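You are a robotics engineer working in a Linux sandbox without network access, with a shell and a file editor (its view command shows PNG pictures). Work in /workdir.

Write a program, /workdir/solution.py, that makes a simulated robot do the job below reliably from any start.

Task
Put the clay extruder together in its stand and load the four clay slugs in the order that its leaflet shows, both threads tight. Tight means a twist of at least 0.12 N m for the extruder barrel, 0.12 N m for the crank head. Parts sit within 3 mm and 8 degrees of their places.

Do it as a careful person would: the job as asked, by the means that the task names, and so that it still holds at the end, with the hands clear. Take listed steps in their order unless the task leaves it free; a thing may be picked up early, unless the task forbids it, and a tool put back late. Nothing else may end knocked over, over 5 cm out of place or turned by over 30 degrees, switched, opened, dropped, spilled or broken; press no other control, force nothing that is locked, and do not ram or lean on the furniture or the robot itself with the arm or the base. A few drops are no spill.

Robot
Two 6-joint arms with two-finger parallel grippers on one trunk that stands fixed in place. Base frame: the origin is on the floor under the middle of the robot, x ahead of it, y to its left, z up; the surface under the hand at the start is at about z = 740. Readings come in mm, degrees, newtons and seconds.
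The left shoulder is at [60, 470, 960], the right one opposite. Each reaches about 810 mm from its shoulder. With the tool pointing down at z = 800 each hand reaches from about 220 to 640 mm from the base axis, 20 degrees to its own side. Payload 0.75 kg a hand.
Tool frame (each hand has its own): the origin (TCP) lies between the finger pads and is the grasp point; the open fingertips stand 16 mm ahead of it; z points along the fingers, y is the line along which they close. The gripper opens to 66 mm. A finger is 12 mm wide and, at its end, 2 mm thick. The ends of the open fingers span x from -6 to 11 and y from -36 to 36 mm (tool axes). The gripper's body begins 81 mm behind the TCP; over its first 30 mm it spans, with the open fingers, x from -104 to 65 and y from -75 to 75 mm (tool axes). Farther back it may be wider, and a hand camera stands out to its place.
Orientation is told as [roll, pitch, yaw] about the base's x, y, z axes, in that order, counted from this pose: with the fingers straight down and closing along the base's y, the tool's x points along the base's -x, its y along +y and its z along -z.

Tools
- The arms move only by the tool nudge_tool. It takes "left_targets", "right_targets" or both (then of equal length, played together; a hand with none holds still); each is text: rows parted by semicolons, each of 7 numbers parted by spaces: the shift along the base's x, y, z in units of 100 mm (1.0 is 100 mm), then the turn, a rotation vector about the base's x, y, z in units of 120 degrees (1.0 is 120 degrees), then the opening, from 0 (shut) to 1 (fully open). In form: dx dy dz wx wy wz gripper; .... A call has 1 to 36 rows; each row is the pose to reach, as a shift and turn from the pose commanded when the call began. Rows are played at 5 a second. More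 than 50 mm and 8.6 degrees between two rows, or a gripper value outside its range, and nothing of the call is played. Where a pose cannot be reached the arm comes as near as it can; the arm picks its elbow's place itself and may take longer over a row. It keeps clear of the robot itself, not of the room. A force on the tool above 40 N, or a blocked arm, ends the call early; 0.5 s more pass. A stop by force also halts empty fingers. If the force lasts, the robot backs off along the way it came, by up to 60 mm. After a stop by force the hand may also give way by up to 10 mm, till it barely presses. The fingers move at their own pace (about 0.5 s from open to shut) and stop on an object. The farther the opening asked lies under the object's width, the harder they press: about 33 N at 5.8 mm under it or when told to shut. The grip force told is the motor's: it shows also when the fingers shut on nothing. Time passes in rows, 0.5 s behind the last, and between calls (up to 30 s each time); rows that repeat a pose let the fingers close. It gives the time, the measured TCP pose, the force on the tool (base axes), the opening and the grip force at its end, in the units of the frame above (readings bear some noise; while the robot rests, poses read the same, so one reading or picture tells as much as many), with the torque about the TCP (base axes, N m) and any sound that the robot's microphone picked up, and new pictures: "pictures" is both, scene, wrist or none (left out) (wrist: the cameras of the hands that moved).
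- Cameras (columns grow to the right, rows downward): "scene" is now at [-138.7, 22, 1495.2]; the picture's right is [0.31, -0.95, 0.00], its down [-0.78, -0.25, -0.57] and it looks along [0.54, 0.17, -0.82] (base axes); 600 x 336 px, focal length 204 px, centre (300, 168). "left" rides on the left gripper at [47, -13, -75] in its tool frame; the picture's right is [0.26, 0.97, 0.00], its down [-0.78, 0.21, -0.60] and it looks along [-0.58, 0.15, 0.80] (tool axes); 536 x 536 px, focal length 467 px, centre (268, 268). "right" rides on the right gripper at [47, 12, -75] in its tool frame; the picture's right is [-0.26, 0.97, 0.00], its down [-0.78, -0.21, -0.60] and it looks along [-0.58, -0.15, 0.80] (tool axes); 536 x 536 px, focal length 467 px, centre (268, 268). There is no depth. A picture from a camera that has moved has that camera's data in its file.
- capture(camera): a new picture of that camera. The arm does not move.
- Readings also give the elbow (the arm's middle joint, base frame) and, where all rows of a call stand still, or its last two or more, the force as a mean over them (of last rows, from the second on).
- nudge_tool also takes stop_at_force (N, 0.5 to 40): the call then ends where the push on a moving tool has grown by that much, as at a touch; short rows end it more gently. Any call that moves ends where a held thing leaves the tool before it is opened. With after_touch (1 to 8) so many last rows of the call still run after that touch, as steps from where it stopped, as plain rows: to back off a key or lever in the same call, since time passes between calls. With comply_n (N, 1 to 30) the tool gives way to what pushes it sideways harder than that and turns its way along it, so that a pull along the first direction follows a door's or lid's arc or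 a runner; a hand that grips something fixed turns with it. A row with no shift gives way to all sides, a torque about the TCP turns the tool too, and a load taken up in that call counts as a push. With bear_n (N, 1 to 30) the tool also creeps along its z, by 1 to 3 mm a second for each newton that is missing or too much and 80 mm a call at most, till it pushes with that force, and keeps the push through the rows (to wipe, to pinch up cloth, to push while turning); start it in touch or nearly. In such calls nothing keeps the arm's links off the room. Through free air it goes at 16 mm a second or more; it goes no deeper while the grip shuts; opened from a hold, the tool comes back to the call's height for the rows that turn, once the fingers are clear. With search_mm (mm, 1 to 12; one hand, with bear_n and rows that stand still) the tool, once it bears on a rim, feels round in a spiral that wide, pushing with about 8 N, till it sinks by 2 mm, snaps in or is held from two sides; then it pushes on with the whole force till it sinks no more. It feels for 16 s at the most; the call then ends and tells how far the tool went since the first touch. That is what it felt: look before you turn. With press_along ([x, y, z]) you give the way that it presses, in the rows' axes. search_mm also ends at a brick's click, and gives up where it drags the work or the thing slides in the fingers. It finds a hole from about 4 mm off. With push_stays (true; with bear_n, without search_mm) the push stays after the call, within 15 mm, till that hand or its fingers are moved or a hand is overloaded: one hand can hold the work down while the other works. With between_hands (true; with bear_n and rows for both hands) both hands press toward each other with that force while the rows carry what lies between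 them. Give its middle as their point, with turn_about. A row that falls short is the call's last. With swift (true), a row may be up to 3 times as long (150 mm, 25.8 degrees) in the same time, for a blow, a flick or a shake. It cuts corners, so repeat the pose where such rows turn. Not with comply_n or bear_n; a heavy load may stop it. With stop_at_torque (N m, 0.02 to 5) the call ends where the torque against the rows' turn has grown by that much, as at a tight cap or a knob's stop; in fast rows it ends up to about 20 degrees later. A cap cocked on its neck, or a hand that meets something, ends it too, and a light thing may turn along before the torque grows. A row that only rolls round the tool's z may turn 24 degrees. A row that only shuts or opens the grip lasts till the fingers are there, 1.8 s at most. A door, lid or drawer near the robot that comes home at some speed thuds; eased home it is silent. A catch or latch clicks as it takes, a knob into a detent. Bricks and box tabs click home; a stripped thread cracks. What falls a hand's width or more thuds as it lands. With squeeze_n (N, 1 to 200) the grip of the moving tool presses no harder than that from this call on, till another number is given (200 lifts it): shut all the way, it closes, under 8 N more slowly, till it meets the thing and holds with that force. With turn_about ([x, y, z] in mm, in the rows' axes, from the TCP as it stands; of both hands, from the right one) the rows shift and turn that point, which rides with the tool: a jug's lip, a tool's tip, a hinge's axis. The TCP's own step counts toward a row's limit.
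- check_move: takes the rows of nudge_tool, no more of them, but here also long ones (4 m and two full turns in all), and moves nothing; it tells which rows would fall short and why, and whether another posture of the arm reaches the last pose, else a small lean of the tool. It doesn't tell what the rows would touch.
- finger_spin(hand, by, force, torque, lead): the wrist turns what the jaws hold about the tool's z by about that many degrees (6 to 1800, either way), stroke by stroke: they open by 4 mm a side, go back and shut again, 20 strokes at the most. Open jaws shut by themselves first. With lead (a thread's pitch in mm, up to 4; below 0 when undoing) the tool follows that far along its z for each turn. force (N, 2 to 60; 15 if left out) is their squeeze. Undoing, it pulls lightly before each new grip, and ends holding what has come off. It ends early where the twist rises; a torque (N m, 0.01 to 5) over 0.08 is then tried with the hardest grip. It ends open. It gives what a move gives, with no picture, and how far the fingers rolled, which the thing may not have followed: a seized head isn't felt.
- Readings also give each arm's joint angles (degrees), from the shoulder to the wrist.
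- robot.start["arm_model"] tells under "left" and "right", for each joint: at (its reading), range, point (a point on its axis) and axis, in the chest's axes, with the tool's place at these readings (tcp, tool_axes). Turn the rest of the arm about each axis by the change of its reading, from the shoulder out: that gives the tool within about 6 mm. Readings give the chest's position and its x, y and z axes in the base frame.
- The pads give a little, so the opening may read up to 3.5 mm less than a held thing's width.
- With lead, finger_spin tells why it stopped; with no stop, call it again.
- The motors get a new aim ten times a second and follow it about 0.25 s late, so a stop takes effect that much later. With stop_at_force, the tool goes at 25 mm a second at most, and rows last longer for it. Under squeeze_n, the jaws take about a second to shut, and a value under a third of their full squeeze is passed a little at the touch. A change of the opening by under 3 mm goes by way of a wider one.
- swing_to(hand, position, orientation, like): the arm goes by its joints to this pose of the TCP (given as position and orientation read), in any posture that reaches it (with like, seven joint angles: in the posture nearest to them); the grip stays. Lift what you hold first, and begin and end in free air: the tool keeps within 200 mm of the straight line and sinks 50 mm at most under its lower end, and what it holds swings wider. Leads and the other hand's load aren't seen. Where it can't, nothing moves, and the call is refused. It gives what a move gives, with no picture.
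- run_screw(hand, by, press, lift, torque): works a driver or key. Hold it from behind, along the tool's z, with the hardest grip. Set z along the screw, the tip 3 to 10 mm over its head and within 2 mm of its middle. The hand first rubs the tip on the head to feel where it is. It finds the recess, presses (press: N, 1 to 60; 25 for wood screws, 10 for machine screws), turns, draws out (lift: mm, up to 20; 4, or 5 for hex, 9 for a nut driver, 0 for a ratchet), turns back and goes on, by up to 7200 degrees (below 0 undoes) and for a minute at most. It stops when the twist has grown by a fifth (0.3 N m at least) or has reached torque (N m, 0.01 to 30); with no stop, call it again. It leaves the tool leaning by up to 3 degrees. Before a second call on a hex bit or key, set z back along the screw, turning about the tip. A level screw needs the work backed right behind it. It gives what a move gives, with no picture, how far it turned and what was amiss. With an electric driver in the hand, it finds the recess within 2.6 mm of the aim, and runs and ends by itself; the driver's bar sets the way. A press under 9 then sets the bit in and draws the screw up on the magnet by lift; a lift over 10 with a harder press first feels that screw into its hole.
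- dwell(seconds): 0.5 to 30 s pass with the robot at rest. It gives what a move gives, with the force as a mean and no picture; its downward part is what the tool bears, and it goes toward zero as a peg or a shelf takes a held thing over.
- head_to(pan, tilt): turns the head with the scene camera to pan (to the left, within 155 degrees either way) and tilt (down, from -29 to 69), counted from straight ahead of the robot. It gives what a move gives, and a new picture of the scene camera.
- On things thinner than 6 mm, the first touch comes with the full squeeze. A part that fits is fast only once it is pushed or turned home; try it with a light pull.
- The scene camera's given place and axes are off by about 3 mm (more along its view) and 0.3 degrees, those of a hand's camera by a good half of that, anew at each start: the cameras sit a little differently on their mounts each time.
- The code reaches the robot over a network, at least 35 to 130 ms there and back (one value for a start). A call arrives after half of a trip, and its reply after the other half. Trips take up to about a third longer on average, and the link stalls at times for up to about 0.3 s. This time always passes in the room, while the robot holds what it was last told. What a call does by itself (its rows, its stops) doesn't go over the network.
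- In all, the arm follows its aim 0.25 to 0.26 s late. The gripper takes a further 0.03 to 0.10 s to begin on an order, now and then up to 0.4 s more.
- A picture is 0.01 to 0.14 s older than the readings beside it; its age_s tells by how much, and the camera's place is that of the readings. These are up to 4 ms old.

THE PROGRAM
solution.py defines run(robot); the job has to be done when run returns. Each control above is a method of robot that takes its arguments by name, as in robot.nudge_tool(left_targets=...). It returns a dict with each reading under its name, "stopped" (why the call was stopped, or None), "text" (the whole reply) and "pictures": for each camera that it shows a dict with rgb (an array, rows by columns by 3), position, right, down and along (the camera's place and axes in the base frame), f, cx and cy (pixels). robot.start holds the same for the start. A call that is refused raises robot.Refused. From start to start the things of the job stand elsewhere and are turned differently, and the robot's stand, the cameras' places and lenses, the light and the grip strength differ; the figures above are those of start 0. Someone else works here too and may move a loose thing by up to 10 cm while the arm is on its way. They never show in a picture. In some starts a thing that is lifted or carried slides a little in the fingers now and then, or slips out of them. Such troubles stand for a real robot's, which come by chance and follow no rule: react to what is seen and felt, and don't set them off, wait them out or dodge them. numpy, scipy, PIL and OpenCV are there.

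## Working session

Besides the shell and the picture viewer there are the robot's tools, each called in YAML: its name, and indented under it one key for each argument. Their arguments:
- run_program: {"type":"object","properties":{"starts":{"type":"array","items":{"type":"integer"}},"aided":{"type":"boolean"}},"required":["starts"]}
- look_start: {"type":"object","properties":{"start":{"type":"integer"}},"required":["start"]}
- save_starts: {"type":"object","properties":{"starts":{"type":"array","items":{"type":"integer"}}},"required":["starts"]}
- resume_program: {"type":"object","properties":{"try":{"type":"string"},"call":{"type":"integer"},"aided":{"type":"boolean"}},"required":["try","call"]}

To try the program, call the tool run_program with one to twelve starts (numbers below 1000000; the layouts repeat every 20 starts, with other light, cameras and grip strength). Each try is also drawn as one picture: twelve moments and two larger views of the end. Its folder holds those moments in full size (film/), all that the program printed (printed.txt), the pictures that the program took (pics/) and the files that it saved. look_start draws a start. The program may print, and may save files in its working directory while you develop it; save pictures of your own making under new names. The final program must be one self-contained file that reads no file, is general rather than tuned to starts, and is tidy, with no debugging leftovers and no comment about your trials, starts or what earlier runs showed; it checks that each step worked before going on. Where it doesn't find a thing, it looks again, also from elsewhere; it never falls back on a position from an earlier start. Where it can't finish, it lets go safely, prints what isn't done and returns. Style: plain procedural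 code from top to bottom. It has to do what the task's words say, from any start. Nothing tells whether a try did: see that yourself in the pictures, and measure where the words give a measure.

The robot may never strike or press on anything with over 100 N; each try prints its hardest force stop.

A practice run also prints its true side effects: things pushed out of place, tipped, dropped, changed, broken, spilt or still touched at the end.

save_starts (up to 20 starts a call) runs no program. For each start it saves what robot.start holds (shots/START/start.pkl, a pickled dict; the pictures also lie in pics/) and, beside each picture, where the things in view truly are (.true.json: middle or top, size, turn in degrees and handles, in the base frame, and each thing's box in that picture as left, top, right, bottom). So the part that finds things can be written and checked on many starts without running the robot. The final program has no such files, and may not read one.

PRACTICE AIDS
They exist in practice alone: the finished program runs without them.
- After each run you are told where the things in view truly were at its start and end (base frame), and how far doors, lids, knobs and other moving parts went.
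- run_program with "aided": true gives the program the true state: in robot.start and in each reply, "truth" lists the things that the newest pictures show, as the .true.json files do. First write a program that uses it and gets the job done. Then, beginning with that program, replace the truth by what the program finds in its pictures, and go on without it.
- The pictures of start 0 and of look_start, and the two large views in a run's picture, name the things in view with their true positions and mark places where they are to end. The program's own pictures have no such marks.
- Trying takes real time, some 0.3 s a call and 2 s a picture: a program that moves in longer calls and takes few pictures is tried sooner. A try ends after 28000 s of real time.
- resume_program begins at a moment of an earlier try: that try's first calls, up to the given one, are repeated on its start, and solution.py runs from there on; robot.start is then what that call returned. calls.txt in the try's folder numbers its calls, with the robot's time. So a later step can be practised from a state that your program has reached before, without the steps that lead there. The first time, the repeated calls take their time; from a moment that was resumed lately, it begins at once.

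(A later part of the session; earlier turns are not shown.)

```bash
cd /workdir && cat dev/src/20_fit.py dev/src/25_spot.py
```

```text
# ---------------------------------------------------------------- fitting shapes to pictures

def project(view, points):
    """Pixel coordinates of base-frame points."""
    local = (np.asarray(points, float) - view["p"]) @ view["R"]
    return local[..., :2] / np.maximum(local[..., 2:], 1.0) * view["f"] + view["c"]


def at_height(view, pixels, z):
    """The base-frame points at height z that lie behind these pixels."""
    flat = (np.asarray(pixels, float) - view["c"]) / view["f"]
    rays = np.concatenate([flat, np.ones_like(flat[..., :1])], -1) @ view["R"].T
    return view["p"] + rays * (z - view["p"][2]) / np.minimum(rays[..., 2:], -1e-3)


def sample(image, pixels):
    pixels = np.asarray(pixels, np.float32)
    return cv2.remap(image, pixels[..., 0], pixels[..., 1], cv2.INTER_LINEAR, borderMode=cv2.BORDER_REPLICATE)


def visible(view, pixels):
    """Which pixels lie inside the picture and are not covered by the hand or its load."""
    rows, columns = view["covered"].shape
    u, v = np.round(pixels).astype(int).T
    inside = (u > 3) & (v > 3) & (u < columns - 4) & (v < rows - 4)
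    return inside & (view["covered"][np.clip(v, 0, rows - 1), np.clip(u, 0, columns - 1)] == 0)


def outlines(view, shape, R, p):
    """The lines of a shape that may show as edges: each solid's silhouette, then the creases."""
    lines = []
    for points in shape["solids"]:
        order = cv2.convexHull(project(view, points @ R.T + p).astype(np.float32), returnPoints=False)[:, 0]
        lines.append(points[np.append(order, order[0])])
    return lines + shape["creases"]


def edge_points(view, shape, R, p, spacing=4.0):
    """Visible points along a shape's edges: in its own frame, in pixels, their normals, and their lines."""
    points, normals, owners = [], [], []
    for owner, line in enumerate(outlines(view, shape, R, p)):
        steps = np.diff(project(view, line @ R.T + p), axis=0)
        lengths = np.linalg.norm(steps, axis=1) + 1e-9
        ends = np.cumsum(lengths)
        along = np.arange(spacing / 2, min(ends[-1], 4000.0), spacing)
        k = np.searchsorted(ends, along)
        points.append(line[k + 1] - (line[k + 1] - line[k]) * ((ends[k] - along) / lengths[k])[:, None])
        normals.append(steps[k][:, ::-1] * [1, -1] / lengths[k, None])
        owners.append(np.full(len(k), owner))
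    points, normals, owners = np.vstack(points), np.vstack(normals), np.concatenate(owners)
    pixels = project(view, points @ R.T + p)
    keep = visible(view, pixels)
    points, pixels, normals, owners = points[keep], pixels[keep], normals[keep], owners[keep]
    to_eye = R.T @ (view["p"] - p) - points
    keep = np.ones(len(points), bool)
    for planes in shape["planes"]:
        facing = to_eye @ planes[:, :3].T
        cross = -(points @ planes[:, :3].T + planes[:, 3] + 0.15) / np.where(np.abs(facing) < 1e-9, 1e-9, facing)
        keep &= np.where(facing < 0, cross, 0).max(1).clip(0) >= np.where(facing >= 0, cross, 1).min(1)
    return points[keep], pixels[keep], normals[keep], owners[keep]


def edge_profiles(view, pixels, normals, reach):
    """Offsets along each normal, and how clear an edge lies at each of them (0 to 1)."""
    offsets = np.arange(-reach - 1.5, reach + 1.6, 0.5)
    line = pixels[:, None] + offsets[None, :, None] * normals[:, None]
    sideways = normals[:, None, ::-1] * [1, -1]
    colour = sum(sample(view["smooth"], line + k * sideways) for k in (-1.5, 0.0, 1.5)) / 3
    change = np.linalg.norm(colour[:, 4:] - colour[:, :-4], axis=2)
    before, middle, after = change[:, :-2], change[:, 1:-1], change[:, 2:]
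    peak = (middle >= before) & (middle > after)
    shift = 0.25 * (before - after) / np.minimum(before - 2 * middle + after, -1e-6)
    contrast = middle / (colour[:, 3:-3].mean(2) + 25)
    return offsets[3:-3] + np.where(peak, shift, 0), peak * contrast ** 2 / (contrast ** 2 + 0.12 ** 2)


def best_shift(view, pixels, normals, reach):
    """The shift in pixels that lays the most edge points on edges."""
    offsets, clear = edge_profiles(view, pixels, normals, int(reach * 1.5))
    clear = cv2.GaussianBlur(clear.astype(np.float32), (11, 1), 2.5)
    grid = np.arange(-reach, reach + 0.1, 1.5)
    shifts = np.stack(np.meshgrid(grid, grid), -1).reshape(-1, 2)
    index = np.round(shifts @ normals.T * 2 + (clear.shape[1] - 1) / 2).astype(int)
    score = clear[np.arange(len(pixels)), index.clip(0, clear.shape[1] - 1)].sum(1)
    return shifts[np.argmax(score * (1 - 0.1 * (shifts ** 2).sum(1) / reach ** 2))]


def fit_shape(view, shape, R, p, spread, search=0):
    """Move a shape from the pose R, p until its edges lie on those of the picture.

    spread: how far the pose may be off (mm along, then degrees about, the base axes).
    search: how many pixels off it may be at first.
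    Gives the pose, the share of edge points that met an edge, their number, and the covariance.
    """
    R_given, p_given = R, np.array(p, float)
    p = p_given.copy()
    spread = np.maximum(spread, 1e-3)
    prior = np.diag(1.0 / spread ** 2)
    result = dict(R=R, p=p, share=0.0, count=0, cov=np.linalg.inv(prior))
    for reach, widths in ((search, ()), (8, (4, 3, 2)), (5, (2, 1.5, 1)), (3, (1, 0.8, 0.7))):
        points, pixels, normals, _ = edge_points(view, shape, R, p)
        if len(points) < 12:
            return result
        if not widths:
            if reach:
                middle = R @ points.mean(0) + p
                slope = (project(view, middle + np.diag(spread[:3])) - project(view, middle)).T
                p = p + spread[:3] * (np.linalg.pinv(slope) @ best_shift(view, pixels, normals, reach))
            continue
        offsets, clear = edge_profiles(view, pixels, normals, reach)
        for width in np.repeat(widths, 2):
            arms = points @ R.T
            local = (arms + p - view["p"]) @ view["R"]
            flat = local[:, :2] / local[:, 2:]
            moved = ((flat * view["f"] + view["c"] - pixels) * normals).sum(1)
            slope = np.c_[normals, -(flat * normals).sum(1)] * view["f"] / local[:, 2:] @ view["R"].T
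            jacobian = np.c_[slope, np.radians(np.cross(arms, slope))]
            gaps = offsets - moved[:, None]
            match = clear * np.exp(-0.5 * (gaps / width) ** 2)
            total = match.sum(1) + 1e-9
            weight = total / (total + 0.25) / (4 * width ** 2)
            information = jacobian.T * weight @ jacobian + prior
            drift = np.r_[p - p_given, turn_of(R @ R_given.T)]
            step = np.linalg.solve(information, jacobian.T @ (weight * (match * gaps).sum(1) / total) - prior @ drift)
            R, p = turn(step[3:]) @ R, p + step[:3]
    met = (clear * (np.abs(gaps) < 1.3)).max(1)
    return dict(R=R, p=p, share=float(np.minimum(2 * met, 1).mean()), count=len(points), cov=np.linalg.inv(information))


def cover(view, shape, R, p, margin=5):
    """Mark the part of the picture that a shape hides."""
    for points in shape["solids"]:
        hull = cv2.convexHull(project(view, points @ R.T + p).clip(-9000, 9000).astype(np.int32))
        cv2.fillConvexPoly(view["covered"], hull, 1)
        cv2.polylines(view["covered"], [hull], True, 1, 2 * margin)


# ---------------------------------------------------------------- finding things by their colours

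CELL = 2.0
GRID = np.stack(np.meshgrid(np.arange(120, 780, CELL), np.arange(-560, 560, CELL), indexing="ij"), -1)


def make_view(picture):
    left, _, right = np.linalg.svd(np.array([picture["right"], picture["down"], picture["along"]]).T)
    rgb = np.asarray(picture["rgb"], np.float32)
    return dict(R=left @ right, p=np.array(picture["position"], float), f=picture["f"],
                c=np.array([picture["cx"], picture["cy"]]) - 0.5, smooth=cv2.GaussianBlur(rgb, (0, 0), 0.6),
                covered=np.zeros(rgb.shape[:2], np.uint8))


def tints_of(colours, background):
    """Tints against a background colour. Darkness counts for less, since shade darkens everything."""
    red, green, blue = np.moveaxis(np.log((colours + 8) / (background + 8)), -1, 0)
    brightness = (red + green + blue) / 3
    return np.stack([red - green, blue - green, np.maximum(brightness, 0.35 * brightness)], -1).astype(np.float32)


def likeness(tints, colour):
    """How much of a colour each tint holds, from 0 to 1; for None, how much it stands out at all."""
    if colour is None:
        return np.clip(np.linalg.norm(tints, axis=-1) / 0.2 - 0.3, 0, 1)
    wanted = np.array(TINTS[colour], np.float32)
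    along = tints @ wanted / (wanted @ wanted)
    across = np.linalg.norm(tints - along[..., None] * wanted, axis=-1)
    return np.clip(along, 0, 1) * np.exp(-(across / (0.05 + 0.3 * np.linalg.norm(wanted))) ** 2)


def from_above(view, image, height):
    """An image of this view redrawn over the grid, as it would be if all lay at this height over the table."""
    pixels = project(view, np.dstack([GRID, np.full(GRID.shape[:2], TABLE + height)]))
    seen = visible(view, pixels.reshape(-1, 2)).reshape(GRID.shape[:2])
    return sample(image, pixels), seen


def table_tints(view, area):
    """The picture's tints against the table, whose colour is the usual one in this area of the grid."""
    colours, seen = from_above(view, view["smooth"], 0)
    colours = colours[seen & area] if (seen & area).any() else view["smooth"].reshape(-1, 3)
    return tints_of(view["smooth"], np.median(colours, axis=0))


def standing_out(view, image, height, radius):
    """For each grid cell, by how much an image is higher in a disc there than in the ring round it."""
    values, seen = from_above(view, image, height)
    steps = np.arange(-int((radius + 12) / CELL), int((radius + 12) / CELL) + 1) * CELL
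    distance = np.hypot(*np.meshgrid(steps, steps))
    disc, ring = distance <= 0.8 * radius, (distance > radius + 4) & (distance <= radius + 12)
    return cv2.filter2D((values * seen).astype(np.float32), -1, disc / disc.sum() - ring / ring.sum())


def peaks(scores, least, count):
    """The highest separate peaks of a score over the grid, as (score, place on the table)."""
    tops = np.argwhere((scores > least) & (scores == cv2.dilate(scores, np.ones((13, 13), np.uint8))))
    found = [(float(scores[row, column]), np.append(GRID[row, column], TABLE)) for row, column in tops]
    return sorted(found, key=lambda peak: -peak[0])[:count]


def work_area(stand, leaflet):
    """1 over the table round the stand, fading outwards; 0 at its socket and behind the leaflet's foot."""
    before_leaflet = (GRID - leaflet[1][:2]) @ leaflet[0][:2, 0] < -6
    local = np.abs((GRID - stand[1][:2]) @ stand[0][:2, :2])
    fading = np.clip(1 - np.maximum(local[..., 1] - 285, 0) / 150, 0.3, 1)
    return (fading * before_leaflet * (local.max(2) < 420) * (local.max(2) > 25)).astype(np.float32)


def spot(job, view, name):
    """Where the picture shows something like this part, as (score, place), the best first."""
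    tints = table_tints(view, job["area"] == 1)
    scores = [weight * standing_out(view, likeness(tints, colour), height, radius)
              for colour, height, radius, weight in PARTS[name]["marks"]]
    return peaks(sum(scores) * (scores[0] > 0.06) * job["area"], 0.12, 4)


def find_stand(view):
    """The stand's pose from afar, or None."""
    teal = from_above(view, likeness(table_tints(view, np.abs(GRID - [420, 0]).max(2) < 170), "teal"), 14)[0]
    scores = 2 * cv2.blur(teal, (70, 50)) - cv2.blur(teal, (100, 80))
    fits = [fit_shape(view, STAND, turn(UP * yaw), place, [15, 15, 2, 0.2, 0.2, 10], 4)
            for _, place in peaks(scores, 0.15, 2) for yaw in range(-45, 46, 15)]
    best = max(fits, key=lambda fit: fit["share"], default=None)
    return (turn(UP * heading(best["R"][:, 0])), np.append(best["p"][:2], TABLE)) if best and best["share"] > 0.45 else None


def find_leaflet(view, stand):
    """The pose of the leaflet behind the stand, or None. Its two dark green drawings tell it from others."""
    dark = [(0, left, up) for left in (-113, -128, -175, -190) for up in (24, 50, 77)] + [(0, 170, 215), (0, 130, 212)]
    paper = [(0, left, up) for left in (-98, -20, 20, 80, 120, 180) for up in (24, 50, 77)] + [(0, -130, 8), (0, -180, 8)]
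    brightness = np.log(view["smooth"].mean(2) + 8)
    places = stand + np.array(list(itertools.product(range(80, 320, 5), range(-160, 160, 5), [0])))
    trials = []
    for R in (turn(UP * yaw) for yaw in range(-30, 31, 4)):
        light, shade = (sample(brightness, project(view, places[:, None] + np.array(marks) @ (R @ PAGE).T))
                        for marks in (paper, dark))
        scores = light.mean(1) - light.std(1) - shade.mean(1) - shade.std(1) / 2
        trials.append((scores.max(), R, places[scores.argmax()]))
    fits = [fit_shape(view, LEAFLET, R, p, [10, 10, 3, 0.3, 0.3, 4]) for _, R, p in sorted(trials, key=lambda t: -t[0])[:4]]
    best = max(fits, key=lambda fit: fit["share"])
    return (best["R"], best["p"]) if best["share"] > 0.7 else None


def read_order(view, leaflet):
    """The slugs' colours as the leaflet's steps 5 to 8 show them, or None if that isn't clear."""
    R, p = leaflet

    def colours_at(places):
        return sample(view["smooth"], project(view, p + np.array(places) @ (R @ PAGE).T)[None])[0]

    patch = np.array(list(itertools.product([0], range(-5, 6), range(-5, 6))))
    shown = []
    for icon in SLUG_ICONS:
        paper = np.median(colours_at(patch + icon + [0, 5, -28]), axis=0)
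        red, blue, brightness = tints_of(colours_at(patch + icon), paper).mean(0)
        shown.append("pink" if red > 0.17 else "purple" if blue > 0.13 else "black" if brightness < -0.17 else "white")
    return shown if sorted(shown) == sorted(SLUG_COLOURS) else None


def clutter(job, view):
    """Whatever stands about, as (shape, R, p): low things for small spots, high ones for larger dark patches."""
    tints = table_tints(view, job["area"] == 1)
    spots = standing_out(view, likeness(tints, None), 8, 12) * (job["area"] > 0)
    found = [(SMALL_THING, np.eye(3), place) for _, place in peaks(spots, 0.45, 40)]
    dark, seen = from_above(view, (tints[..., 2] < -0.22).astype(np.uint8), 0)
    dark = cv2.morphologyEx(dark * seen, cv2.MORPH_OPEN, np.ones((5, 5), np.uint8))
    for column, row, width, depth, _ in cv2.connectedComponentsWithStats(dark)[2][1:]:
        if 60 < CELL * min(depth, width) and CELL * max(depth, width) < 170:
            shape = make_shape([box([0, 0, 0], [CELL * depth, CELL * width, 65])])
            found.append((shape, np.eye(3), np.append(GRID[row, column], TABLE)))
    return found
```

```bash
cd /workdir && cat dev/src/30_arm.py dev/src/35_clear.py
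```

```text
# ---------------------------------------------------------------- the arms

JOINT_AXES = np.eye(3)[[2, 1, 1, 0, 1, 0]]
LINK_TO_TOOL = np.array([[0.0, 0.0, 1.0], [0.0, 1.0, 0.0], [-1.0, 0.0, 0.0]])
STIFFNESS = np.array([1.4, 1.4, 2.5, 0.5, 0.7, 0.17])  # of the joints, in N m a degree
FULL_OPENING = 66.0


def new_arm(start, side):
    model = start["arm_model"][side]
    shoulder, elbow, wrist, tool = (np.array(point) for point in
                                    (model["point"][1], model["point"][3], model["point"][5], model["tcp"]))
    lengths = np.linalg.norm([elbow - shoulder, wrist - elbow, tool - wrist], axis=1)
    arm = dict(side=side, shoulder=shoulder + start["chest position"], lengths=lengths, offsets=np.zeros(6),
               trim=np.zeros(6), asked=FULL_OPENING, camera=None, load=None, aim=None)
    take_readings(arm, start)
    return arm


def take_readings(arm, reply):
    side = arm["side"]
    R = Rotation.from_euler("xyz", reply[side + "_orientation"], degrees=True).as_matrix() @ DOWN
    arm.update(read=(R, np.array(reply[side + "_position"])), opening=reply[side + "_opening"], reply=reply)


def forward(arm, angles):
    """The tool's pose at these joint angles, and how it changes with each of them."""
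    upper, fore, hand = arm["lengths"]
    R, p, axes, points = np.eye(3), arm["shoulder"], [], []
    for angle, axis, length in zip(angles, JOINT_AXES, (0, upper, fore, 0, hand, 0)):
        axes.append(R @ axis)
        points.append(p)
        R = R @ turn(axis * angle)
        p = p + R[:, 0] * length
    return R @ LINK_TO_TOOL, p, np.vstack([np.radians(np.cross(axes, p - points)).T, np.transpose(axes)])


def inverse(arm, R, p):
    """The joint angles for a pose, elbow up: swing, shoulder, elbow, forearm roll, wrist, hand roll."""
    upper, fore, hand = arm["lengths"]
    wrist = p - hand * R[:, 2] - arm["shoulder"]
    reach = np.linalg.norm(wrist)
    cosines = [(a * a + reach ** 2 - b * b) / (2 * a * reach) for a, b in ((upper, fore), (fore, upper))]
    at_shoulder, at_wrist = np.degrees(np.arccos(np.clip(cosines, -1, 1)))
    rise = np.degrees(np.arcsin(wrist[2] / reach))
    rest = turn([0, rise - at_wrist, 0]) @ turn(-UP * heading(wrist)) @ R @ LINK_TO_TOOL.T
    return np.array([heading(wrist), -rise - at_shoulder, at_shoulder + at_wrist, heading([-rest[2, 0], rest[1, 0]]),
                     np.degrees(np.arccos(np.clip(rest[0, 0], -1, 1))), heading([rest[0, 2], rest[0, 1]])])


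def slack(arm, R, p):
    """By how many degrees a pose keeps off a stretched elbow, a straight wrist and the joints' limits."""
    _, shoulder, elbow, forearm, wrist, hand = inverse(arm, R, p)
    return min(-12 - shoulder, elbow - 16, 150 - elbow, 85 - abs(forearm), wrist - 18, 120 - wrist, 168 - abs(hand))


def error_at(arm, R, p):
    """How far the tool truly lies from this reading: a shift and a rotation vector."""
    error = forward(arm, inverse(arm, R, p))[2] @ arm["offsets"]
    return error[:3], error[3:]


def tool_pose(arm):
    """The tool's true pose, as far as the calibration tells it."""
    R, p = arm["read"]
    shift, twist = error_at(arm, R, p)
    return turn(twist) @ R, p + shift


def joints_for(arm, R, p):
    """The joint readings at which the tool truly has this pose."""
    shift, twist = error_at(arm, R, p)
    return inverse(arm, turn(-twist) @ R, p - shift)


def command_for(arm, angles, senses=0.0, press=0.0):
    """The pose to command for these joint readings, while the joints move in these senses (-1, 0 or 1).

    It makes up for sag, friction and the load's weight, and has the tool press down so hard (N).
    """
    R, p, jacobian = forward(arm, angles)
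    lever = np.linalg.norm((p - 100 * R[:, 2] - arm["shoulder"])[:2]) / 1000
    sag = np.array([0, 3.26 * lever - 0.16, 0.33, 0, 0, 0])
    friction = np.array([0.16, 0.48 + 1.59 * lever, 0.5, 0.15, 0.27, 0.16])
    lift = (PARTS[arm["load"]["name"]]["weight"] if arm["load"] else 0.0) - press
    return forward(arm, angles - sag + senses * friction + arm["trim"] + lift * np.degrees(jacobian[2]) / 1000 / STIFFNESS)[:2]


def take_over(job, arm):
    """Have the arm hold the pose that it has. After this its commanded pose is known exactly."""
    R, p = command_for(arm, inverse(arm, *arm["read"]))
    orientation = Rotation.from_matrix(R @ DOWN).as_euler("xyz", degrees=True)
    take_readings(arm, job["robot"].swing_to(hand=arm["side"], position=p.tolist(), orientation=orientation.tolist(),
                                             like=list(arm["reply"][arm["side"] + "_joint angles"])))
    arm["aim"] = R, p


def play(job, arm, poses, opening=None, **options):
    """Command the tool through these poses, one a row. Gives why the robot stopped, or None."""
    arm["asked"] = arm["asked"] if opening is None else min(opening, FULL_OPENING)
    for first in range(0, len(poses), 36):
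        R_aim, p_aim = arm["aim"]
        rows = [[*(p - p_aim) / 100, *turn_of(R @ R_aim.T) / 120, arm["asked"] / FULL_OPENING]
                for R, p in poses[first:first + 36]]
        targets = {arm["side"] + "_targets": "; ".join(" ".join(f"{value:.6f}" for value in row) for row in rows)}
        reply = job["robot"].nudge_tool(**targets, **options)
        take_readings(arm, reply)
        if reply["stopped"] or "out of reach" in reply["text"]:
            take_over(job, arm)
            return reply["stopped"] or "out of reach"
        arm["aim"] = poses[first + len(rows) - 1]
    return None


def move(job, arm, poses, opening=None, **options):
    """Play poses where nothing should stop the arm."""
    stopped = play(job, arm, poses, opening, **options)
    if stopped:
        raise Trouble(f"the {arm['side']} arm was stopped: {stopped}")


def spaced(pose_at, step):
    """Poses along a way from 0 to 1, eased at both ends, at most `step` mm and 8 degrees apart."""
    count = 1
    while True:
        shares = np.linspace(0, 1, count + 1)
        poses = [pose_at(share) for share in 0.4 * shares + 0.6 * shares ** 2 * (3 - 2 * shares)]
        longest = max(max(np.linalg.norm(q - p) / step, np.linalg.norm(turn_of(S @ R.T)) / 8)
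                      for (R, p), (S, q) in zip(poses, poses[1:]))
        if longest <= 1:
            return poses[1:]
        count = int(count * longest) + 1


def straight(start, end, step=30.0):
    twist = turn_of(end[0] @ start[0].T)
    return spaced(lambda share: (turn(twist * share) @ start[0], start[1] + (end[1] - start[1]) * share), step)


def by_joints(arm, start, end, step=45.0):
    first, last = inverse(arm, *start), inverse(arm, *end)
    return spaced(lambda share: forward(arm, first + (last - first) * share)[:2], step)


def commands(arm, way, press=0.0):
    """The poses to command so that the tool truly goes through those of a way, and then rests without creeping."""
    last, senses, poses = inverse(arm, *arm["read"]), np.zeros(6), [arm["aim"]]
    for pose in way:
        angles = joints_for(arm, *pose)
        moving = np.abs(angles - last) > 0.06
        senses[moving], last[moving] = np.sign(angles - last)[moving], angles[moving]
        poses += straight(poses[-1], command_for(arm, angles, senses, press), 48.0)
    return poses[1:] + poses[-1:] + straight(poses[-1], command_for(arm, angles, 0.0, press), 48.0)


def glide(job, arm, R, p, step=12.0, press=0.0):
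    """Move the tool straight to a pose."""
    move(job, arm, commands(arm, straight(tool_pose(arm), (R, p), step), press))


def steer(job, arm, R, p, near=1.0, level=1.5):
    """Move the tool to a pose in free air, and correct it till it is within `near` sideways and `level` in height."""
    for _ in range(6):
        R_now, p_now = tool_pose(arm)
        miss = p - p_now
        if np.linalg.norm(miss[:2]) < near and abs(miss[2]) < level and np.linalg.norm(turn_of(R @ R_now.T)) < near:
            return
        glide(job, arm, R, p)
        arm["trim"] = arm["trim"] + 0.4 * (joints_for(arm, R, p) - inverse(arm, *arm["read"]))


# ---------------------------------------------------------------- keeping clear

# A finger's cross-sections, as (z, x from, x to, y from, y to), with y counted from its pad.
FINGER = np.array([(16, -2, 8, 0, 1.75), (-24, -15.9, 15.9, 3.7, 19.5), (-60, -28.4, 23, 7, 35.5)])
BODY = np.array([*itertools.product((-35, 0, 35), range(-75, 76, 25), [-81]),
                 *itertools.product((-104, -80, -57), (-28, 0, 28), (-83, -140)),
                 *itertools.product((45, 65), (-28, 0, 28), [-68]),
                 *itertools.product((-40, 40), (-40, 0, 40), (-120, -160, -200))], float)
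SAG = 10.0


def fingers(opening):
    corners = np.array([(x, y + opening / 2, row[0]) for row in FINGER for x in row[1:3] for y in row[3:]])
    return make_shape([corners, corners * [1, -1, 1]])


def hand_points(opening):
    """Points over the outside of the hand, in the tool's frame."""
    heights = np.arange(16, -70, -12)
    rows = np.transpose([np.interp(-heights, -FINGER[:, 0], column) for column in FINGER.T])
    corners = np.array([(x, y + opening / 2, row[0]) for row in rows for x in row[1:3] for y in row[3:]])
    return np.vstack([corners, corners * [1, -1, 1], BODY])


def standing_things(job):
    """All that is known to stand on the table, as (shape, R, p)."""
    things = [(assembly(job), *job["stand"]), (LEAFLET, *job["leaflet"]), (NEIGHBOURS, np.eye(3), job["leaflet"][1])]
    return things + [(PARTS[name]["shape"], *pose) for name, pose in job["places"].items()] + job["clutter"]


def obstacles(job, apart_from=None):
    """The faces of all solids that stand about, but for things at one place, and where each solid's faces begin."""
    solids = [planes for shape, R, p in standing_things(job) for planes in placed(shape, R, p)["planes"]
              if apart_from is None or np.linalg.norm((p - apart_from)[:2]) > 26]
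    return np.vstack(solids), np.cumsum([0] + [len(planes) for planes in solids[:-1]])


def clearance(solids, points):
    """How far these points keep off the solids, at the least."""
    planes, firsts = solids
    return np.maximum.reduceat(points @ planes[:, :3].T + planes[:, 3], firsts, axis=1).min()


def comfort(arm, solids, points, R, p):
    """How well a pose suits: up to 10 with room to spare, under 0 if out of reach or in touch with something."""
    room = min(slack(arm, R, p), 10.0)
    return room if room < 0 else min(room, 0.7 * clearance(solids, points @ R.T + p))


def outward(arm, place):
    """The heading from the arm's shoulder to a place."""
    return heading(place - arm["shoulder"])


def lifted(arm, pose, z=0.0):
    """The pose raised to at least this height, and leaned as far as the arm's reach asks for."""
    R, p = pose[0], np.append(pose[1][:2], max(pose[1][2], z))
    axis = turn(UP * outward(arm, p))[:, 1]
    for angle in range(70):
        leaned = turn(-angle * axis) @ R
        if inverse(arm, leaned, p)[2] > 16:
            break
    return leaned, p


def travel(job, arm, R, p, opening=None):
    """Go to a pose, over whatever stands in the way."""
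    start, goal = tool_pose(arm), (R, p)
    solids, points = obstacles(job), hand_points(FULL_OPENING)
    if arm["load"]:
        load = arm["load"]
        points = np.vstack([points] + [solid[::5] @ load["R"].T + load["p"] for solid in PARTS[load["name"]]["shape"]["solids"]])
    ways = []
    for z in np.arange(min(start[1][2], goal[1][2]), TABLE + 330, 20):
        high_start, high_goal = lifted(arm, start, z), lifted(arm, goal, z)
        across = by_joints(arm, high_start, high_goal, 30.0 if arm["load"] else 40.0)
        sweep = [points @ S.T + q - UP * SAG for S, q in by_joints(arm, high_start, high_goal, 20.0)]
        room = min(min(clearance(solids, swept), swept[:, 2].min() - TABLE) for swept in sweep)
        ways.append((room, straight(start, high_start, 20.0) + across + straight(high_goal, goal, 20.0)))
        if room > 20:
            break
    arm["trim"] = np.zeros(6)
    move(job, arm, commands(arm, max(ways, key=lambda way: way[0])[1]), opening)


def park(job, arm):
    """Take the hand to its own side, out of the head camera's view and the other arm's way."""
    goal = pointing(0, 0), np.array([330, arm["shoulder"][1], TABLE + 260])
    if np.linalg.norm(arm["read"][1] - goal[1]) < 60:
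        return
    if job["stand"]:
        travel(job, arm, *goal)
    else:
        move(job, arm, commands(arm, by_joints(arm, arm["read"], goal, 40.0)))
```

```bash
cd /workdir && cat dev/src/40_see.py dev/src/50_find.py
```

```text
# ---------------------------------------------------------------- looking with the hand's camera

ORIGIN = np.eye(3), np.zeros(3)
LOWEST_LOOK = TABLE + 135


def tool_view(job, arm):
    """A new picture of the hand's camera, placed in the tool's frame, with the fingers marked as covered."""
    move(job, arm, [arm["aim"]], pictures="wrist")
    view = make_view(arm["reply"]["pictures"][arm["side"]])
    R, p = arm["read"]
    view["R"], view["p"] = arm["camera"] or (R.T @ view["R"], R.T @ (view["p"] - p))
    if not arm["camera"]:
        find_camera(arm, view)
    cover(view, fingers(max(arm["opening"], 17)), *ORIGIN)
    return view


def find_camera(arm, view):
    """Learn how the camera sits on its mount, from where it sees the open fingertips."""
    view["covered"][int(0.62 * len(view["covered"])):] = 1
    fit = fit_shape(view, fingers(arm["opening"]), *ORIGIN, [1.7] * 3 + [0.17] * 3, 20)
    view["covered"][:] = 0
    if fit["share"] > 0.6:
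        arm["camera"] = view["R"], view["p"] = fit["R"].T @ view["R"], fit["R"].T @ (view["p"] - fit["p"])


def best_fit(view, shape, starts, spread, search):
    fits = [fit_shape(view, shape, R, p, spread, search) for R, p in starts]
    return max(fits, key=lambda fit: fit["share"] * min(fit["count"], 40))


def measure_load(arm, view):
    """Measure how the part sits between the pads now. It may have slid along them, or swung about them."""
    load = arm["load"]
    part = PARTS[load["name"]]
    pivot = load["p"] + load["R"][:, 2] * part["grip"][0]
    shape = raised(part["shape"], -part["grip"][0])
    starts = [(turn([0, swing, 0]) @ load["R"], pivot + shift * load["R"][:, 2])
              for swing, shift in ((0, 0), (0, 3), (0, -3), (-6, 0), (6, 0))]
    fit = best_fit(view, shape, starts, [2.5, 0.4, 2.5, 0.7, 3, 0.7], 10)
    if fit["share"] < 0.45:
        raise Trouble(f"the {load['name']} is not in the fingers as it should be")
    load.update(R=fit["R"], p=fit["p"] - fit["R"][:, 2] * part["grip"][0])
    cover(view, part["shape"], load["R"], load["p"], 4)


def look(job, arm):
    """A new picture of the hand's camera, placed in the base frame. A held part is measured anew in it."""
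    view = tool_view(job, arm)
    if arm["load"]:
        measure_load(arm, view)
    arm["view"] = view
    R, p = tool_pose(arm)
    return dict(view, R=R @ view["R"], p=R @ view["p"] + p)


def look_at(job, arm, target, distance=270.0, swing=0.0, tilt=0.0):
    """Take a picture of a place from afar, with the hand turned as near to swing and tilt as suits."""
    solids, points = obstacles(job, target), hand_points(FULL_OPENING)
    camera = np.array([47, -12 * np.sign(arm["shoulder"][1]), -75])
    sight = np.array([-0.49, 0.12 * np.sign(arm["shoulder"][1]), 0.86])
    choices = []
    for turned, tilted in itertools.product(range(-80, 81, 20), range(-16, 33, 8)):
        R = pointing(outward(arm, target) + turned, tilted)
        p = target - R @ (camera + distance * sight)
        p[2] = max(p[2], LOWEST_LOOK)
        line = np.linspace(target, p + R @ camera, 30)[2:]
        hidden = clearance(solids, line + UP * 6) < 6
        choices.append((min(comfort(arm, solids, points, R, p - UP * SAG), 8) - 6 * hidden
                        - abs(turned - swing) / 40 - abs(tilted - tilt) / 12, R, p))
    score, R, p = max(choices, key=lambda choice: choice[0])
    if score < -6:
        raise Trouble(f"the {arm['side']} hand can't get a view of the place")
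    travel(job, arm, R, p, FULL_OPENING)
    return look(job, arm)


def look_down(job, arm, target):
    """Take a picture from straight above a place."""
    solids, points = obstacles(job), hand_points(FULL_OPENING)
    choices = []
    for turned, tilted in itertools.product(range(-160, 161, 20), (-16, -24, -32)):
        R = pointing(outward(arm, target) + turned, tilted)
        p = target + UP * 140 - R @ arm["camera"][1]
        choices.append((comfort(arm, solids, points, R, p - UP * SAG) - abs(turned) / 100, R, p))
    _, R, p = max(choices, key=lambda choice: choice[0])
    travel(job, arm, R, p, FULL_OPENING)
    return look(job, arm)


def calibrate(job):
    """Learn how far each joint lies from its reading, and where the stand is, from several views of the stand."""
    state = np.zeros(18)
    cov = np.diag(np.square([1.5, 1.5, 1.5, 3, 3, 3] * 2 + [15, 15, 0.7, 0.1, 0.1, 6]))
    R_given, p_given = job["stand"]
    shape = raised(STAND, -30)
    for first, arm in zip((0, 6), job["arms"]):
        good = 0
        for distance, swing, tilt in ((310, 0, 0), (230, 60, 0), (230, -60, 0), (260, 0, 24), (220, 0, -8),
                                      (300, 40, 8), (300, -40, 8)):
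            R, p = job["stand"][0], job["stand"][1] + UP * 30
            view = look_at(job, arm, p, distance, swing, tilt)
            jacobian = forward(arm, inverse(arm, *arm["read"]))[2]
            model = np.c_[np.zeros((6, 12)), np.eye(6)]
            model[:, first:first + 6] = -jacobian
            model[:3, first:first + 6] -= np.radians(np.cross(jacobian[3:].T, p - arm["read"][1])).T
            doubt = model @ cov @ model.T + np.diag(np.square([1, 1, 1, 0.3, 0.3, 0.3]))
            errors = np.random.default_rng(0).multivariate_normal(np.zeros(6), doubt, 10 if good else 40)
            fit = best_fit(view, shape, [(turn(error[3:]) @ R, p + error[:3]) for error in errors],
                           2 * np.sqrt(np.diag(doubt)) + 1, 20 if good else 45)
            if fit["share"] < 0.5 or not arm["camera"]:
                continue
            gain = cov @ model.T @ np.linalg.inv(doubt + 2 * fit["cov"])
            state += gain @ np.r_[fit["p"] - p, turn_of(fit["R"] @ R.T)]
            cov -= gain @ model @ cov
            job["arms"][0]["offsets"], job["arms"][1]["offsets"] = state[:6].copy(), state[6:12].copy()
            job["stand"] = turn(state[15:]) @ R_given, p_given + state[12:15]
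            good += 1
            if good == 5:
                break
        park(job, arm)
        if good < 3:
            raise Trouble(f"the {arm['side']} hand's camera doesn't make out the stand")


# ---------------------------------------------------------------- finding the parts

def scene_view(job, pan=0.0, tilt=56.0):
    """A picture of the head's camera, with both arms out of its way."""
    for arm in job["arms"]:
        park(job, arm)
    return make_view(job["robot"].head_to(pan=pan, tilt=tilt)["pictures"]["scene"])


def survey(job):
    """Find the stand and the leaflet, and read the slugs' order."""
    for pan, tilt in ((0, 56), (0, 45), (15, 50), (-15, 50), (8, 38), (-8, 62)):
        view = scene_view(job, pan, tilt)
        stand = find_stand(view)
        leaflet = stand and find_leaflet(view, stand[1])
        order = leaflet and read_order(view, leaflet)
        if order:
            job.update(stand=stand, leaflet=leaflet, order=order, area=work_area(stand, leaflet))
            job["clutter"] = clutter(job, view)
            return
    raise Trouble("the stand and its leaflet were not made out")


def fit_part(view, name, R, p, doubt, search, any_turn=False):
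    """Fit an upright part near this pose. Its place is least sure along the line of sight."""
    part = PARTS[name]
    turns = range(0, part["period"], 15) if any_turn and part["period"] else [0]
    away = turn(UP * heading(p - view["p"]))[:, 0]
    shifts = (0, -1, 1, -2, 2) if len(turns) == 1 else (0, -1, 1)
    starts = [(turn(UP * angle) @ R, p + shift * doubt * away) for angle in turns for shift in shifts]
    return best_fit(view, part["shape"], starts, [doubt, doubt, 2.5, 0.5, 0.5, 8 if part["period"] else 0], search)


def recognise(job, view, name):
    """The pose of a part in a picture of a hand's camera, or None."""
    fits = []
    for score, place in spot(job, view, name)[:3]:
        fit = fit_part(view, name, np.eye(3), place + UP * (15 if name == "die" else 0), 9, 16, any_turn=True)
        if fit["share"] > 0.6 and fit["count"] > 20:
            fits.append((fit["share"] + score / 2, fit["R"], fit["p"]))
    return max(fits, key=lambda fit: fit[0])[1:] if fits else None


def nearer_arm(job, place):
    return min(job["arms"], key=lambda arm: np.linalg.norm((place - arm["shoulder"])[:2]))


def places_to_look(job, name):
    """Where a part may be: as the head's camera shows it, where it was last seen, then all over the table."""
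    known = job["places"].pop(name, None)
    view = scene_view(job)
    job["clutter"] = clutter(job, view)
    cover(view, assembly(job), *job["stand"], 0)
    for other, pose in job["places"].items():
        if other in ("crank", "barrel"):
            cover(view, PARTS[other]["shape"], *pose, 1)
    spotted = [place for _, place in spot(job, view, name)[:3]]
    return spotted[:1] + ([known[1]] if known else []) + spotted[1:] + [
        job["stand"][1] + [x, y, 0] for y in (0, 150, -150, 300, -300) for x in (110, -20, -150)]


def locate(job, name):
    """Find a part and note its pose, as a hand's camera sees it in the middle of its picture."""
    for place in places_to_look(job, name):
        for _ in range(2):
            arm = take_turn(job, nearer_arm(job, place))
            pose = recognise(job, look_at(job, arm, place + UP * PARTS[name]["height"] / 2), name)
            if not pose:
                break
            if np.linalg.norm(pose[1] - place) < 45:
                job["places"][name] = pose
                return
            place = pose[1]
    raise Trouble(f"the {name} was not found")


def take_turn(job, arm):
    """Have the other arm make room for this one."""
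    park(job, job["arms"][arm is job["arms"][0]])
    return arm
```

```bash
cd /workdir && cat dev/src/60_handle.py dev/src/70_screw.py
```

```text
# ---------------------------------------------------------------- picking up and putting in

SOCKET_TOP = 50.75


def assembly(job):
    """The stand with those parts in it that show from outside."""
    return joined([STAND] + [placed(PARTS[name]["shape"], *pose) for name, pose in job["seats"].items()])


def mouth(job):
    """The uppermost part in the stand, with its origin in the mouth that takes the next one, and that mouth's height."""
    if not job["seats"]:
        return raised(STAND, -SOCKET_TOP), SOCKET_TOP
    name, (_, seat) = list(job["seats"].items())[-1]
    return raised(PARTS[name]["shape"], -PARTS[name]["height"]), seat[2] + PARTS[name]["height"]


def grip_pose(grip, p, yaw, tilt):
    """The tool's pose for gripping an upright part that stands at p."""
    R = pointing(yaw, tilt)
    return R, p + UP * grip[0] - R @ [grip[1], 0, grip[2]]


def best_yaw(arm, grip, solids, points, R, p, tilt, period):
    """The yaw at which the hand best holds a part at this pose, and how well that suits."""
    middle = outward(arm, p)
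    first = middle + wrapped(heading(R[:, 1]) - middle, period) if period else middle
    yaws = [yaw for yaw in first + np.arange(-12, 13) * (period or 10) if abs(yaw - middle) <= 120]
    return max((comfort(arm, solids, points, *grip_pose(grip, p, yaw, tilt)) - abs(yaw - middle) / 90, yaw) for yaw in yaws)


def plan(job, name):
    """Choose the arm, the hand's tilt, and its yaws for picking a part up and for putting it in."""
    part = PARTS[name]
    R, p = job["places"][name]
    entry = job["stand"][1] + UP * mouth(job)[1]
    round_part, round_stand = obstacles(job, p), obstacles(job, entry)
    points = hand_points(part["width"] + 18)
    plans = []
    for arm, tilt in itertools.product(job["arms"], range(0, 45, 4)):
        picking, pick_yaw = best_yaw(arm, part["grip"], round_part, points, R, p, tilt, part["period"])
        putting, put_yaw = best_yaw(arm, part["grip"], round_stand, points, job["stand"][0], entry + UP * 15, tilt,
                                    60 if name == "nozzle" else 0)
        plans.append((min(picking, putting) - tilt / 8, dict(arm=arm, tilt=tilt, pick_yaw=pick_yaw, put_yaw=put_yaw,
                                                             comfort=min(picking, putting))))
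    return max(plans, key=lambda plan: plan[0])[1]


def set_fingers(job, arm, opening, **options):
    move(job, arm, [arm["aim"]] * 2, opening, **options)


def rise(job, arm, height):
    """Lift the tool straight up."""
    pose = tool_pose(arm)
    glide(job, arm, *lifted(arm, pose, pose[1][2] + height))


def over(arm, name, grip, R, p):
    """The pose from which the open fingers come down round a part, to the pose R, p."""
    return lifted(arm, (R, p - R[:, 2] * (PARTS[name]["height"] - grip[0] - grip[2] + 32)))


def close_in(job, arm, name, R, p, level=1.3):
    """Bring the open fingers down round a part, to within `level` of this pose's height, and shut them."""
    part = PARTS[name]
    arm["asked"] = min(part["width"] + 18, FULL_OPENING)
    steer(job, arm, *lifted(arm, (R, p - R[:, 2] * 8)), 2.5, 4)
    steer(job, arm, R, p, 1.1, level)
    set_fingers(job, arm, 0, squeeze_n=part["squeeze"])
    if not -4.5 < arm["opening"] - part["width"] < 6:
        raise Trouble(f"the fingers did not close on the {name}")


def pick(job, arm, name, yaw, tilt):
    """Grip a part and lift it."""
    part = PARTS[name]
    R_part, p_part = job["places"][name]
    travel(job, arm, *over(arm, name, part["grip"], *grip_pose(part["grip"], p_part, yaw, tilt)), FULL_OPENING)
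    fit = fit_part(look(job, arm), name, R_part, p_part, 4, 25)
    if fit["share"] < 0.5 or np.linalg.norm(fit["p"] - p_part) > 15:
        raise Trouble(f"the {name} is no longer where it was")
    job["places"][name] = fit["R"], fit["p"]
    close_in(job, arm, name, *grip_pose(part["grip"], fit["p"], yaw + heading((fit["R"] @ R_part.T)[:, 0]), tilt))
    R, p = tool_pose(arm)
    arm["load"] = dict(name=name, R=R.T @ fit["R"], p=R.T @ (fit["p"] - p) * [1, 0, 1])
    del job["places"][name]
    rise(job, arm, 25)
    look(job, arm)


def holding_pose(arm, R, p):
    """The tool's pose that holds its load at p, upright in the frame R, with the pads closing along that frame's y."""
    load = arm["load"]
    up = load["R"][:, 2]
    sideways = np.array([0, 1, 0]) - up * up[1]
    sideways /= np.linalg.norm(sideways)
    R_tool = R @ np.array([np.cross(sideways, up), sideways, up])
    return R_tool, p - R_tool @ load["p"]


def measure_mouth(job, view):
    """The pose of the stand's uppermost mouth as this picture shows it."""
    top, height = mouth(job)
    R, p = job["stand"][0], job["stand"][1] + UP * height
    shifts = [np.zeros(3)] + [3 * sign * axis for axis in np.eye(3) for sign in (1, -1)]
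    whole = best_fit(view, raised(assembly(job), -height), [(R, p + shift) for shift in shifts], [3, 3, 3, 1, 1, 1.5], 16)
    fit = fit_shape(view, top, whole["R"], whole["p"], [1, 1, 0.5, 0, 0, 1.5])
    if fit["share"] < 0.45 or fit["count"] < 20:
        raise Trouble("the extruder doesn't show as it should")
    return fit["R"], fit["p"]


def hover(job, arm, yaw):
    """Bring the load over the mouth, as little to one side as lets the camera see it, and measure both."""
    entry = job["stand"][1] + UP * mouth(job)[1]
    rim = entry + loop(15, 0)
    choices = []
    for x, y in itertools.product(range(-30, 31, 5), repeat=2):
        R, p = holding_pose(arm, turn(UP * yaw), entry + turn(UP * yaw) @ [x, y, 16])
        seen = visible(arm["view"], project(arm["view"], (rim - p) @ R)).mean()
        choices.append((min(seen, 0.85) - np.hypot(x, y) / 70 + min(slack(arm, R, p) - 3, 0) / 10, R, p))
    _, R, p = max(choices, key=lambda choice: choice[0])
    travel(job, arm, *lifted(arm, (R, p)))
    return measure_mouth(job, look(job, arm))


def load_place(arm):
    R, p = tool_pose(arm)
    return p + R @ arm["load"]["p"]


def lower_into(job, arm, R, entry, depth, hardest=4.0):
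    """Set the load into the mouth, down to this depth, pressing where it needs to. Gives how deep it got."""
    steer(job, arm, *holding_pose(arm, R, entry + R[:, 2] * 9), 2, 3)
    steer(job, arm, *holding_pose(arm, R, entry + R[:, 2] * max(3, -depth)), 0.7, 1.5)
    press = 0.0
    while press <= hardest and load_place(arm)[2] > entry[2] - depth + 0.8:
        before = load_place(arm)[2]
        glide(job, arm, *holding_pose(arm, R, entry + R[:, 2] * max(before - entry[2] - 4, -depth)), 2.0, press)
        if before - load_place(arm)[2] < 0.7:
            press += max(0.5, press)
    return entry[2] - load_place(arm)[2]


def let_go(job, arm, name):
    """Stop pressing, open the fingers and draw the hand up, clear of what it held."""
    arm["load"] = None
    glide(job, arm, *tool_pose(arm))
    set_fingers(job, arm, FULL_OPENING, squeeze_n=200)
    rise(job, arm, PARTS[name]["height"] - PARTS[name]["grip"][0] + 25)


def fingertip_room(arm):
    """How far the load's foot sticks out under the lowest corner of the fingertips."""
    load = arm["load"]
    return min((np.array([x, 0, 16]) - load["p"]) @ load["R"][:, 2] for x in (-3, 9))


def put_in(job, arm, name, yaw):
    """Put a part into the mouth and let go of it."""
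    R_mouth, entry = hover(job, arm, yaw)
    R = R_mouth @ turn(UP * (yaw - heading(R_mouth[:, 0])))
    if name == "nozzle":
        held = R_mouth.T @ holding_pose(arm, R, entry)[0] @ arm["load"]["R"]
        R = R @ turn(-UP * wrapped(heading(held[:, 0]), 60))
    threaded = "seat" in PARTS[name]
    depth = 6.0 if threaded else fingertip_room(arm) - 1.5
    if lower_into(job, arm, R, entry, depth, 1.0 if threaded else 4.0) < (2 if threaded else depth - 2):
        raise Trouble(f"the {name} did not go in")
    yaw = heading((job["stand"][0].T @ tool_pose(arm)[0] @ arm["load"]["R"])[:, 0])
    let_go(job, arm, name)
    if threaded or name == "nozzle":
        job["seats"][name] = turn(UP * yaw * (name == "crank")), UP * PARTS[name]["rest"]


# ---------------------------------------------------------------- screwing

PITCH = 1.5
TIGHT = 0.23  # N m as felt: well over the 0.12 that is asked, and well under what the pads can hold
BAR_PLAY = 22.0  # how far the crank's bar may be turned from the middle of the gap between the fingers


def plan_strokes(job, name):
    """Choose the arm and the least tilt that allow good strokes round the stand's axis, and their range of yaws."""
    foot = job["stand"][1] + job["seats"][name][1]
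    plans = []
    for arm, tilt in itertools.product(job["arms"], range(0, 37, 4)):
        middle = outward(arm, foot)
        sweep = next((angle for angle in range(0, 155, 2) for side in (-1, 1)
                      if slack(arm, *grip_pose(PARTS[name]["twist"], foot, middle + side * angle, tilt)) < 0), 155) - 2
        enough = 95 - BAR_PLAY if name == "crank" else 60
        plans.append((min(sweep, enough) - tilt / 20 + sweep / 1000, arm, tilt, (middle - sweep, middle + sweep)))
    return max(plans, key=lambda plan: plan[0])[1:]


def first_yaw(name, R, yaws):
    """The yaw at which the next stroke begins, with the part turned as R."""
    if name != "crank":
        return yaws[1]
    bar = yaws[1] + BAR_PLAY - (yaws[1] + BAR_PLAY - heading(R[:, 1])) % 180
    return min(yaws[1], bar if bar > yaws[0] + 60 else bar + BAR_PLAY)


def twist_felt(arm):
    """The twist that resists a clockwise turn, from the torque about the tool's own axis."""
    axis = arm["read"][0][:, 2]
    return np.dot(arm["reply"][arm["side"] + "_torque"], axis) / axis[2]


def stroke(job, arm, name, angle):
    """Turn the gripped part clockwise in small steps, bearing down on it. Gives the twist at which it ended."""
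    R, p = tool_pose(arm)
    axis = p + R @ [PARTS[name]["twist"][1], 0, PARTS[name]["twist"][2]]
    way = [(turn(-UP * turned) @ R, axis + turn(-UP * turned) @ (p - axis) - UP * PITCH * turned / 360)
           for turned in np.arange(0, angle + 1, 4)]
    rows, twist = commands(arm, way, 3.0)[:-2], 0.0
    while rows and twist < TIGHT:
        count = 2 if twist < TIGHT / 2 else 1
        move(job, arm, rows[:count])
        del rows[:count]
        if twist_felt(arm) > TIGHT / 2:
            move(job, arm, [arm["aim"]] * 4)
        twist = twist_felt(arm)
    return twist


def screw(job, name):
    """Screw a part that rests on its thread home, stroke by stroke."""
    part = PARTS[name]
    arm, tilt, yaws = plan_strokes(job, name)
    take_turn(job, arm)
    R_stand, p_stand = job["stand"]
    R, foot = R_stand @ job["seats"][name][0], p_stand + job["seats"][name][1]
    for _ in range(30):
        travel(job, arm, *over(arm, name, part["twist"], *grip_pose(part["twist"], foot, first_yaw(name, R, yaws), tilt)),
               FULL_OPENING)
        fit = fit_part(look(job, arm), name, R, foot, 3, 16, any_turn=True)
        if fit["share"] < 0.5:
            raise Trouble(f"the {name} doesn't stand in the stand as it should")
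        R, foot = fit["R"], fit["p"]
        yaw = first_yaw(name, R, yaws)
        close_in(job, arm, name, *grip_pose(part["twist"], foot, yaw, tilt), 3.0)
        twist = stroke(job, arm, name, yaw - yaws[0])
        R = turn(UP * (heading(tool_pose(arm)[0][:, 1]) - 90 - yaw)) @ R
        job["seats"][name] = R_stand.T @ R, UP * part["seat" if twist >= TIGHT else "rest"]
        let_go(job, arm, name)
        if twist >= TIGHT:
            return arm
    raise Trouble(f"the {name} does not get tight")
```

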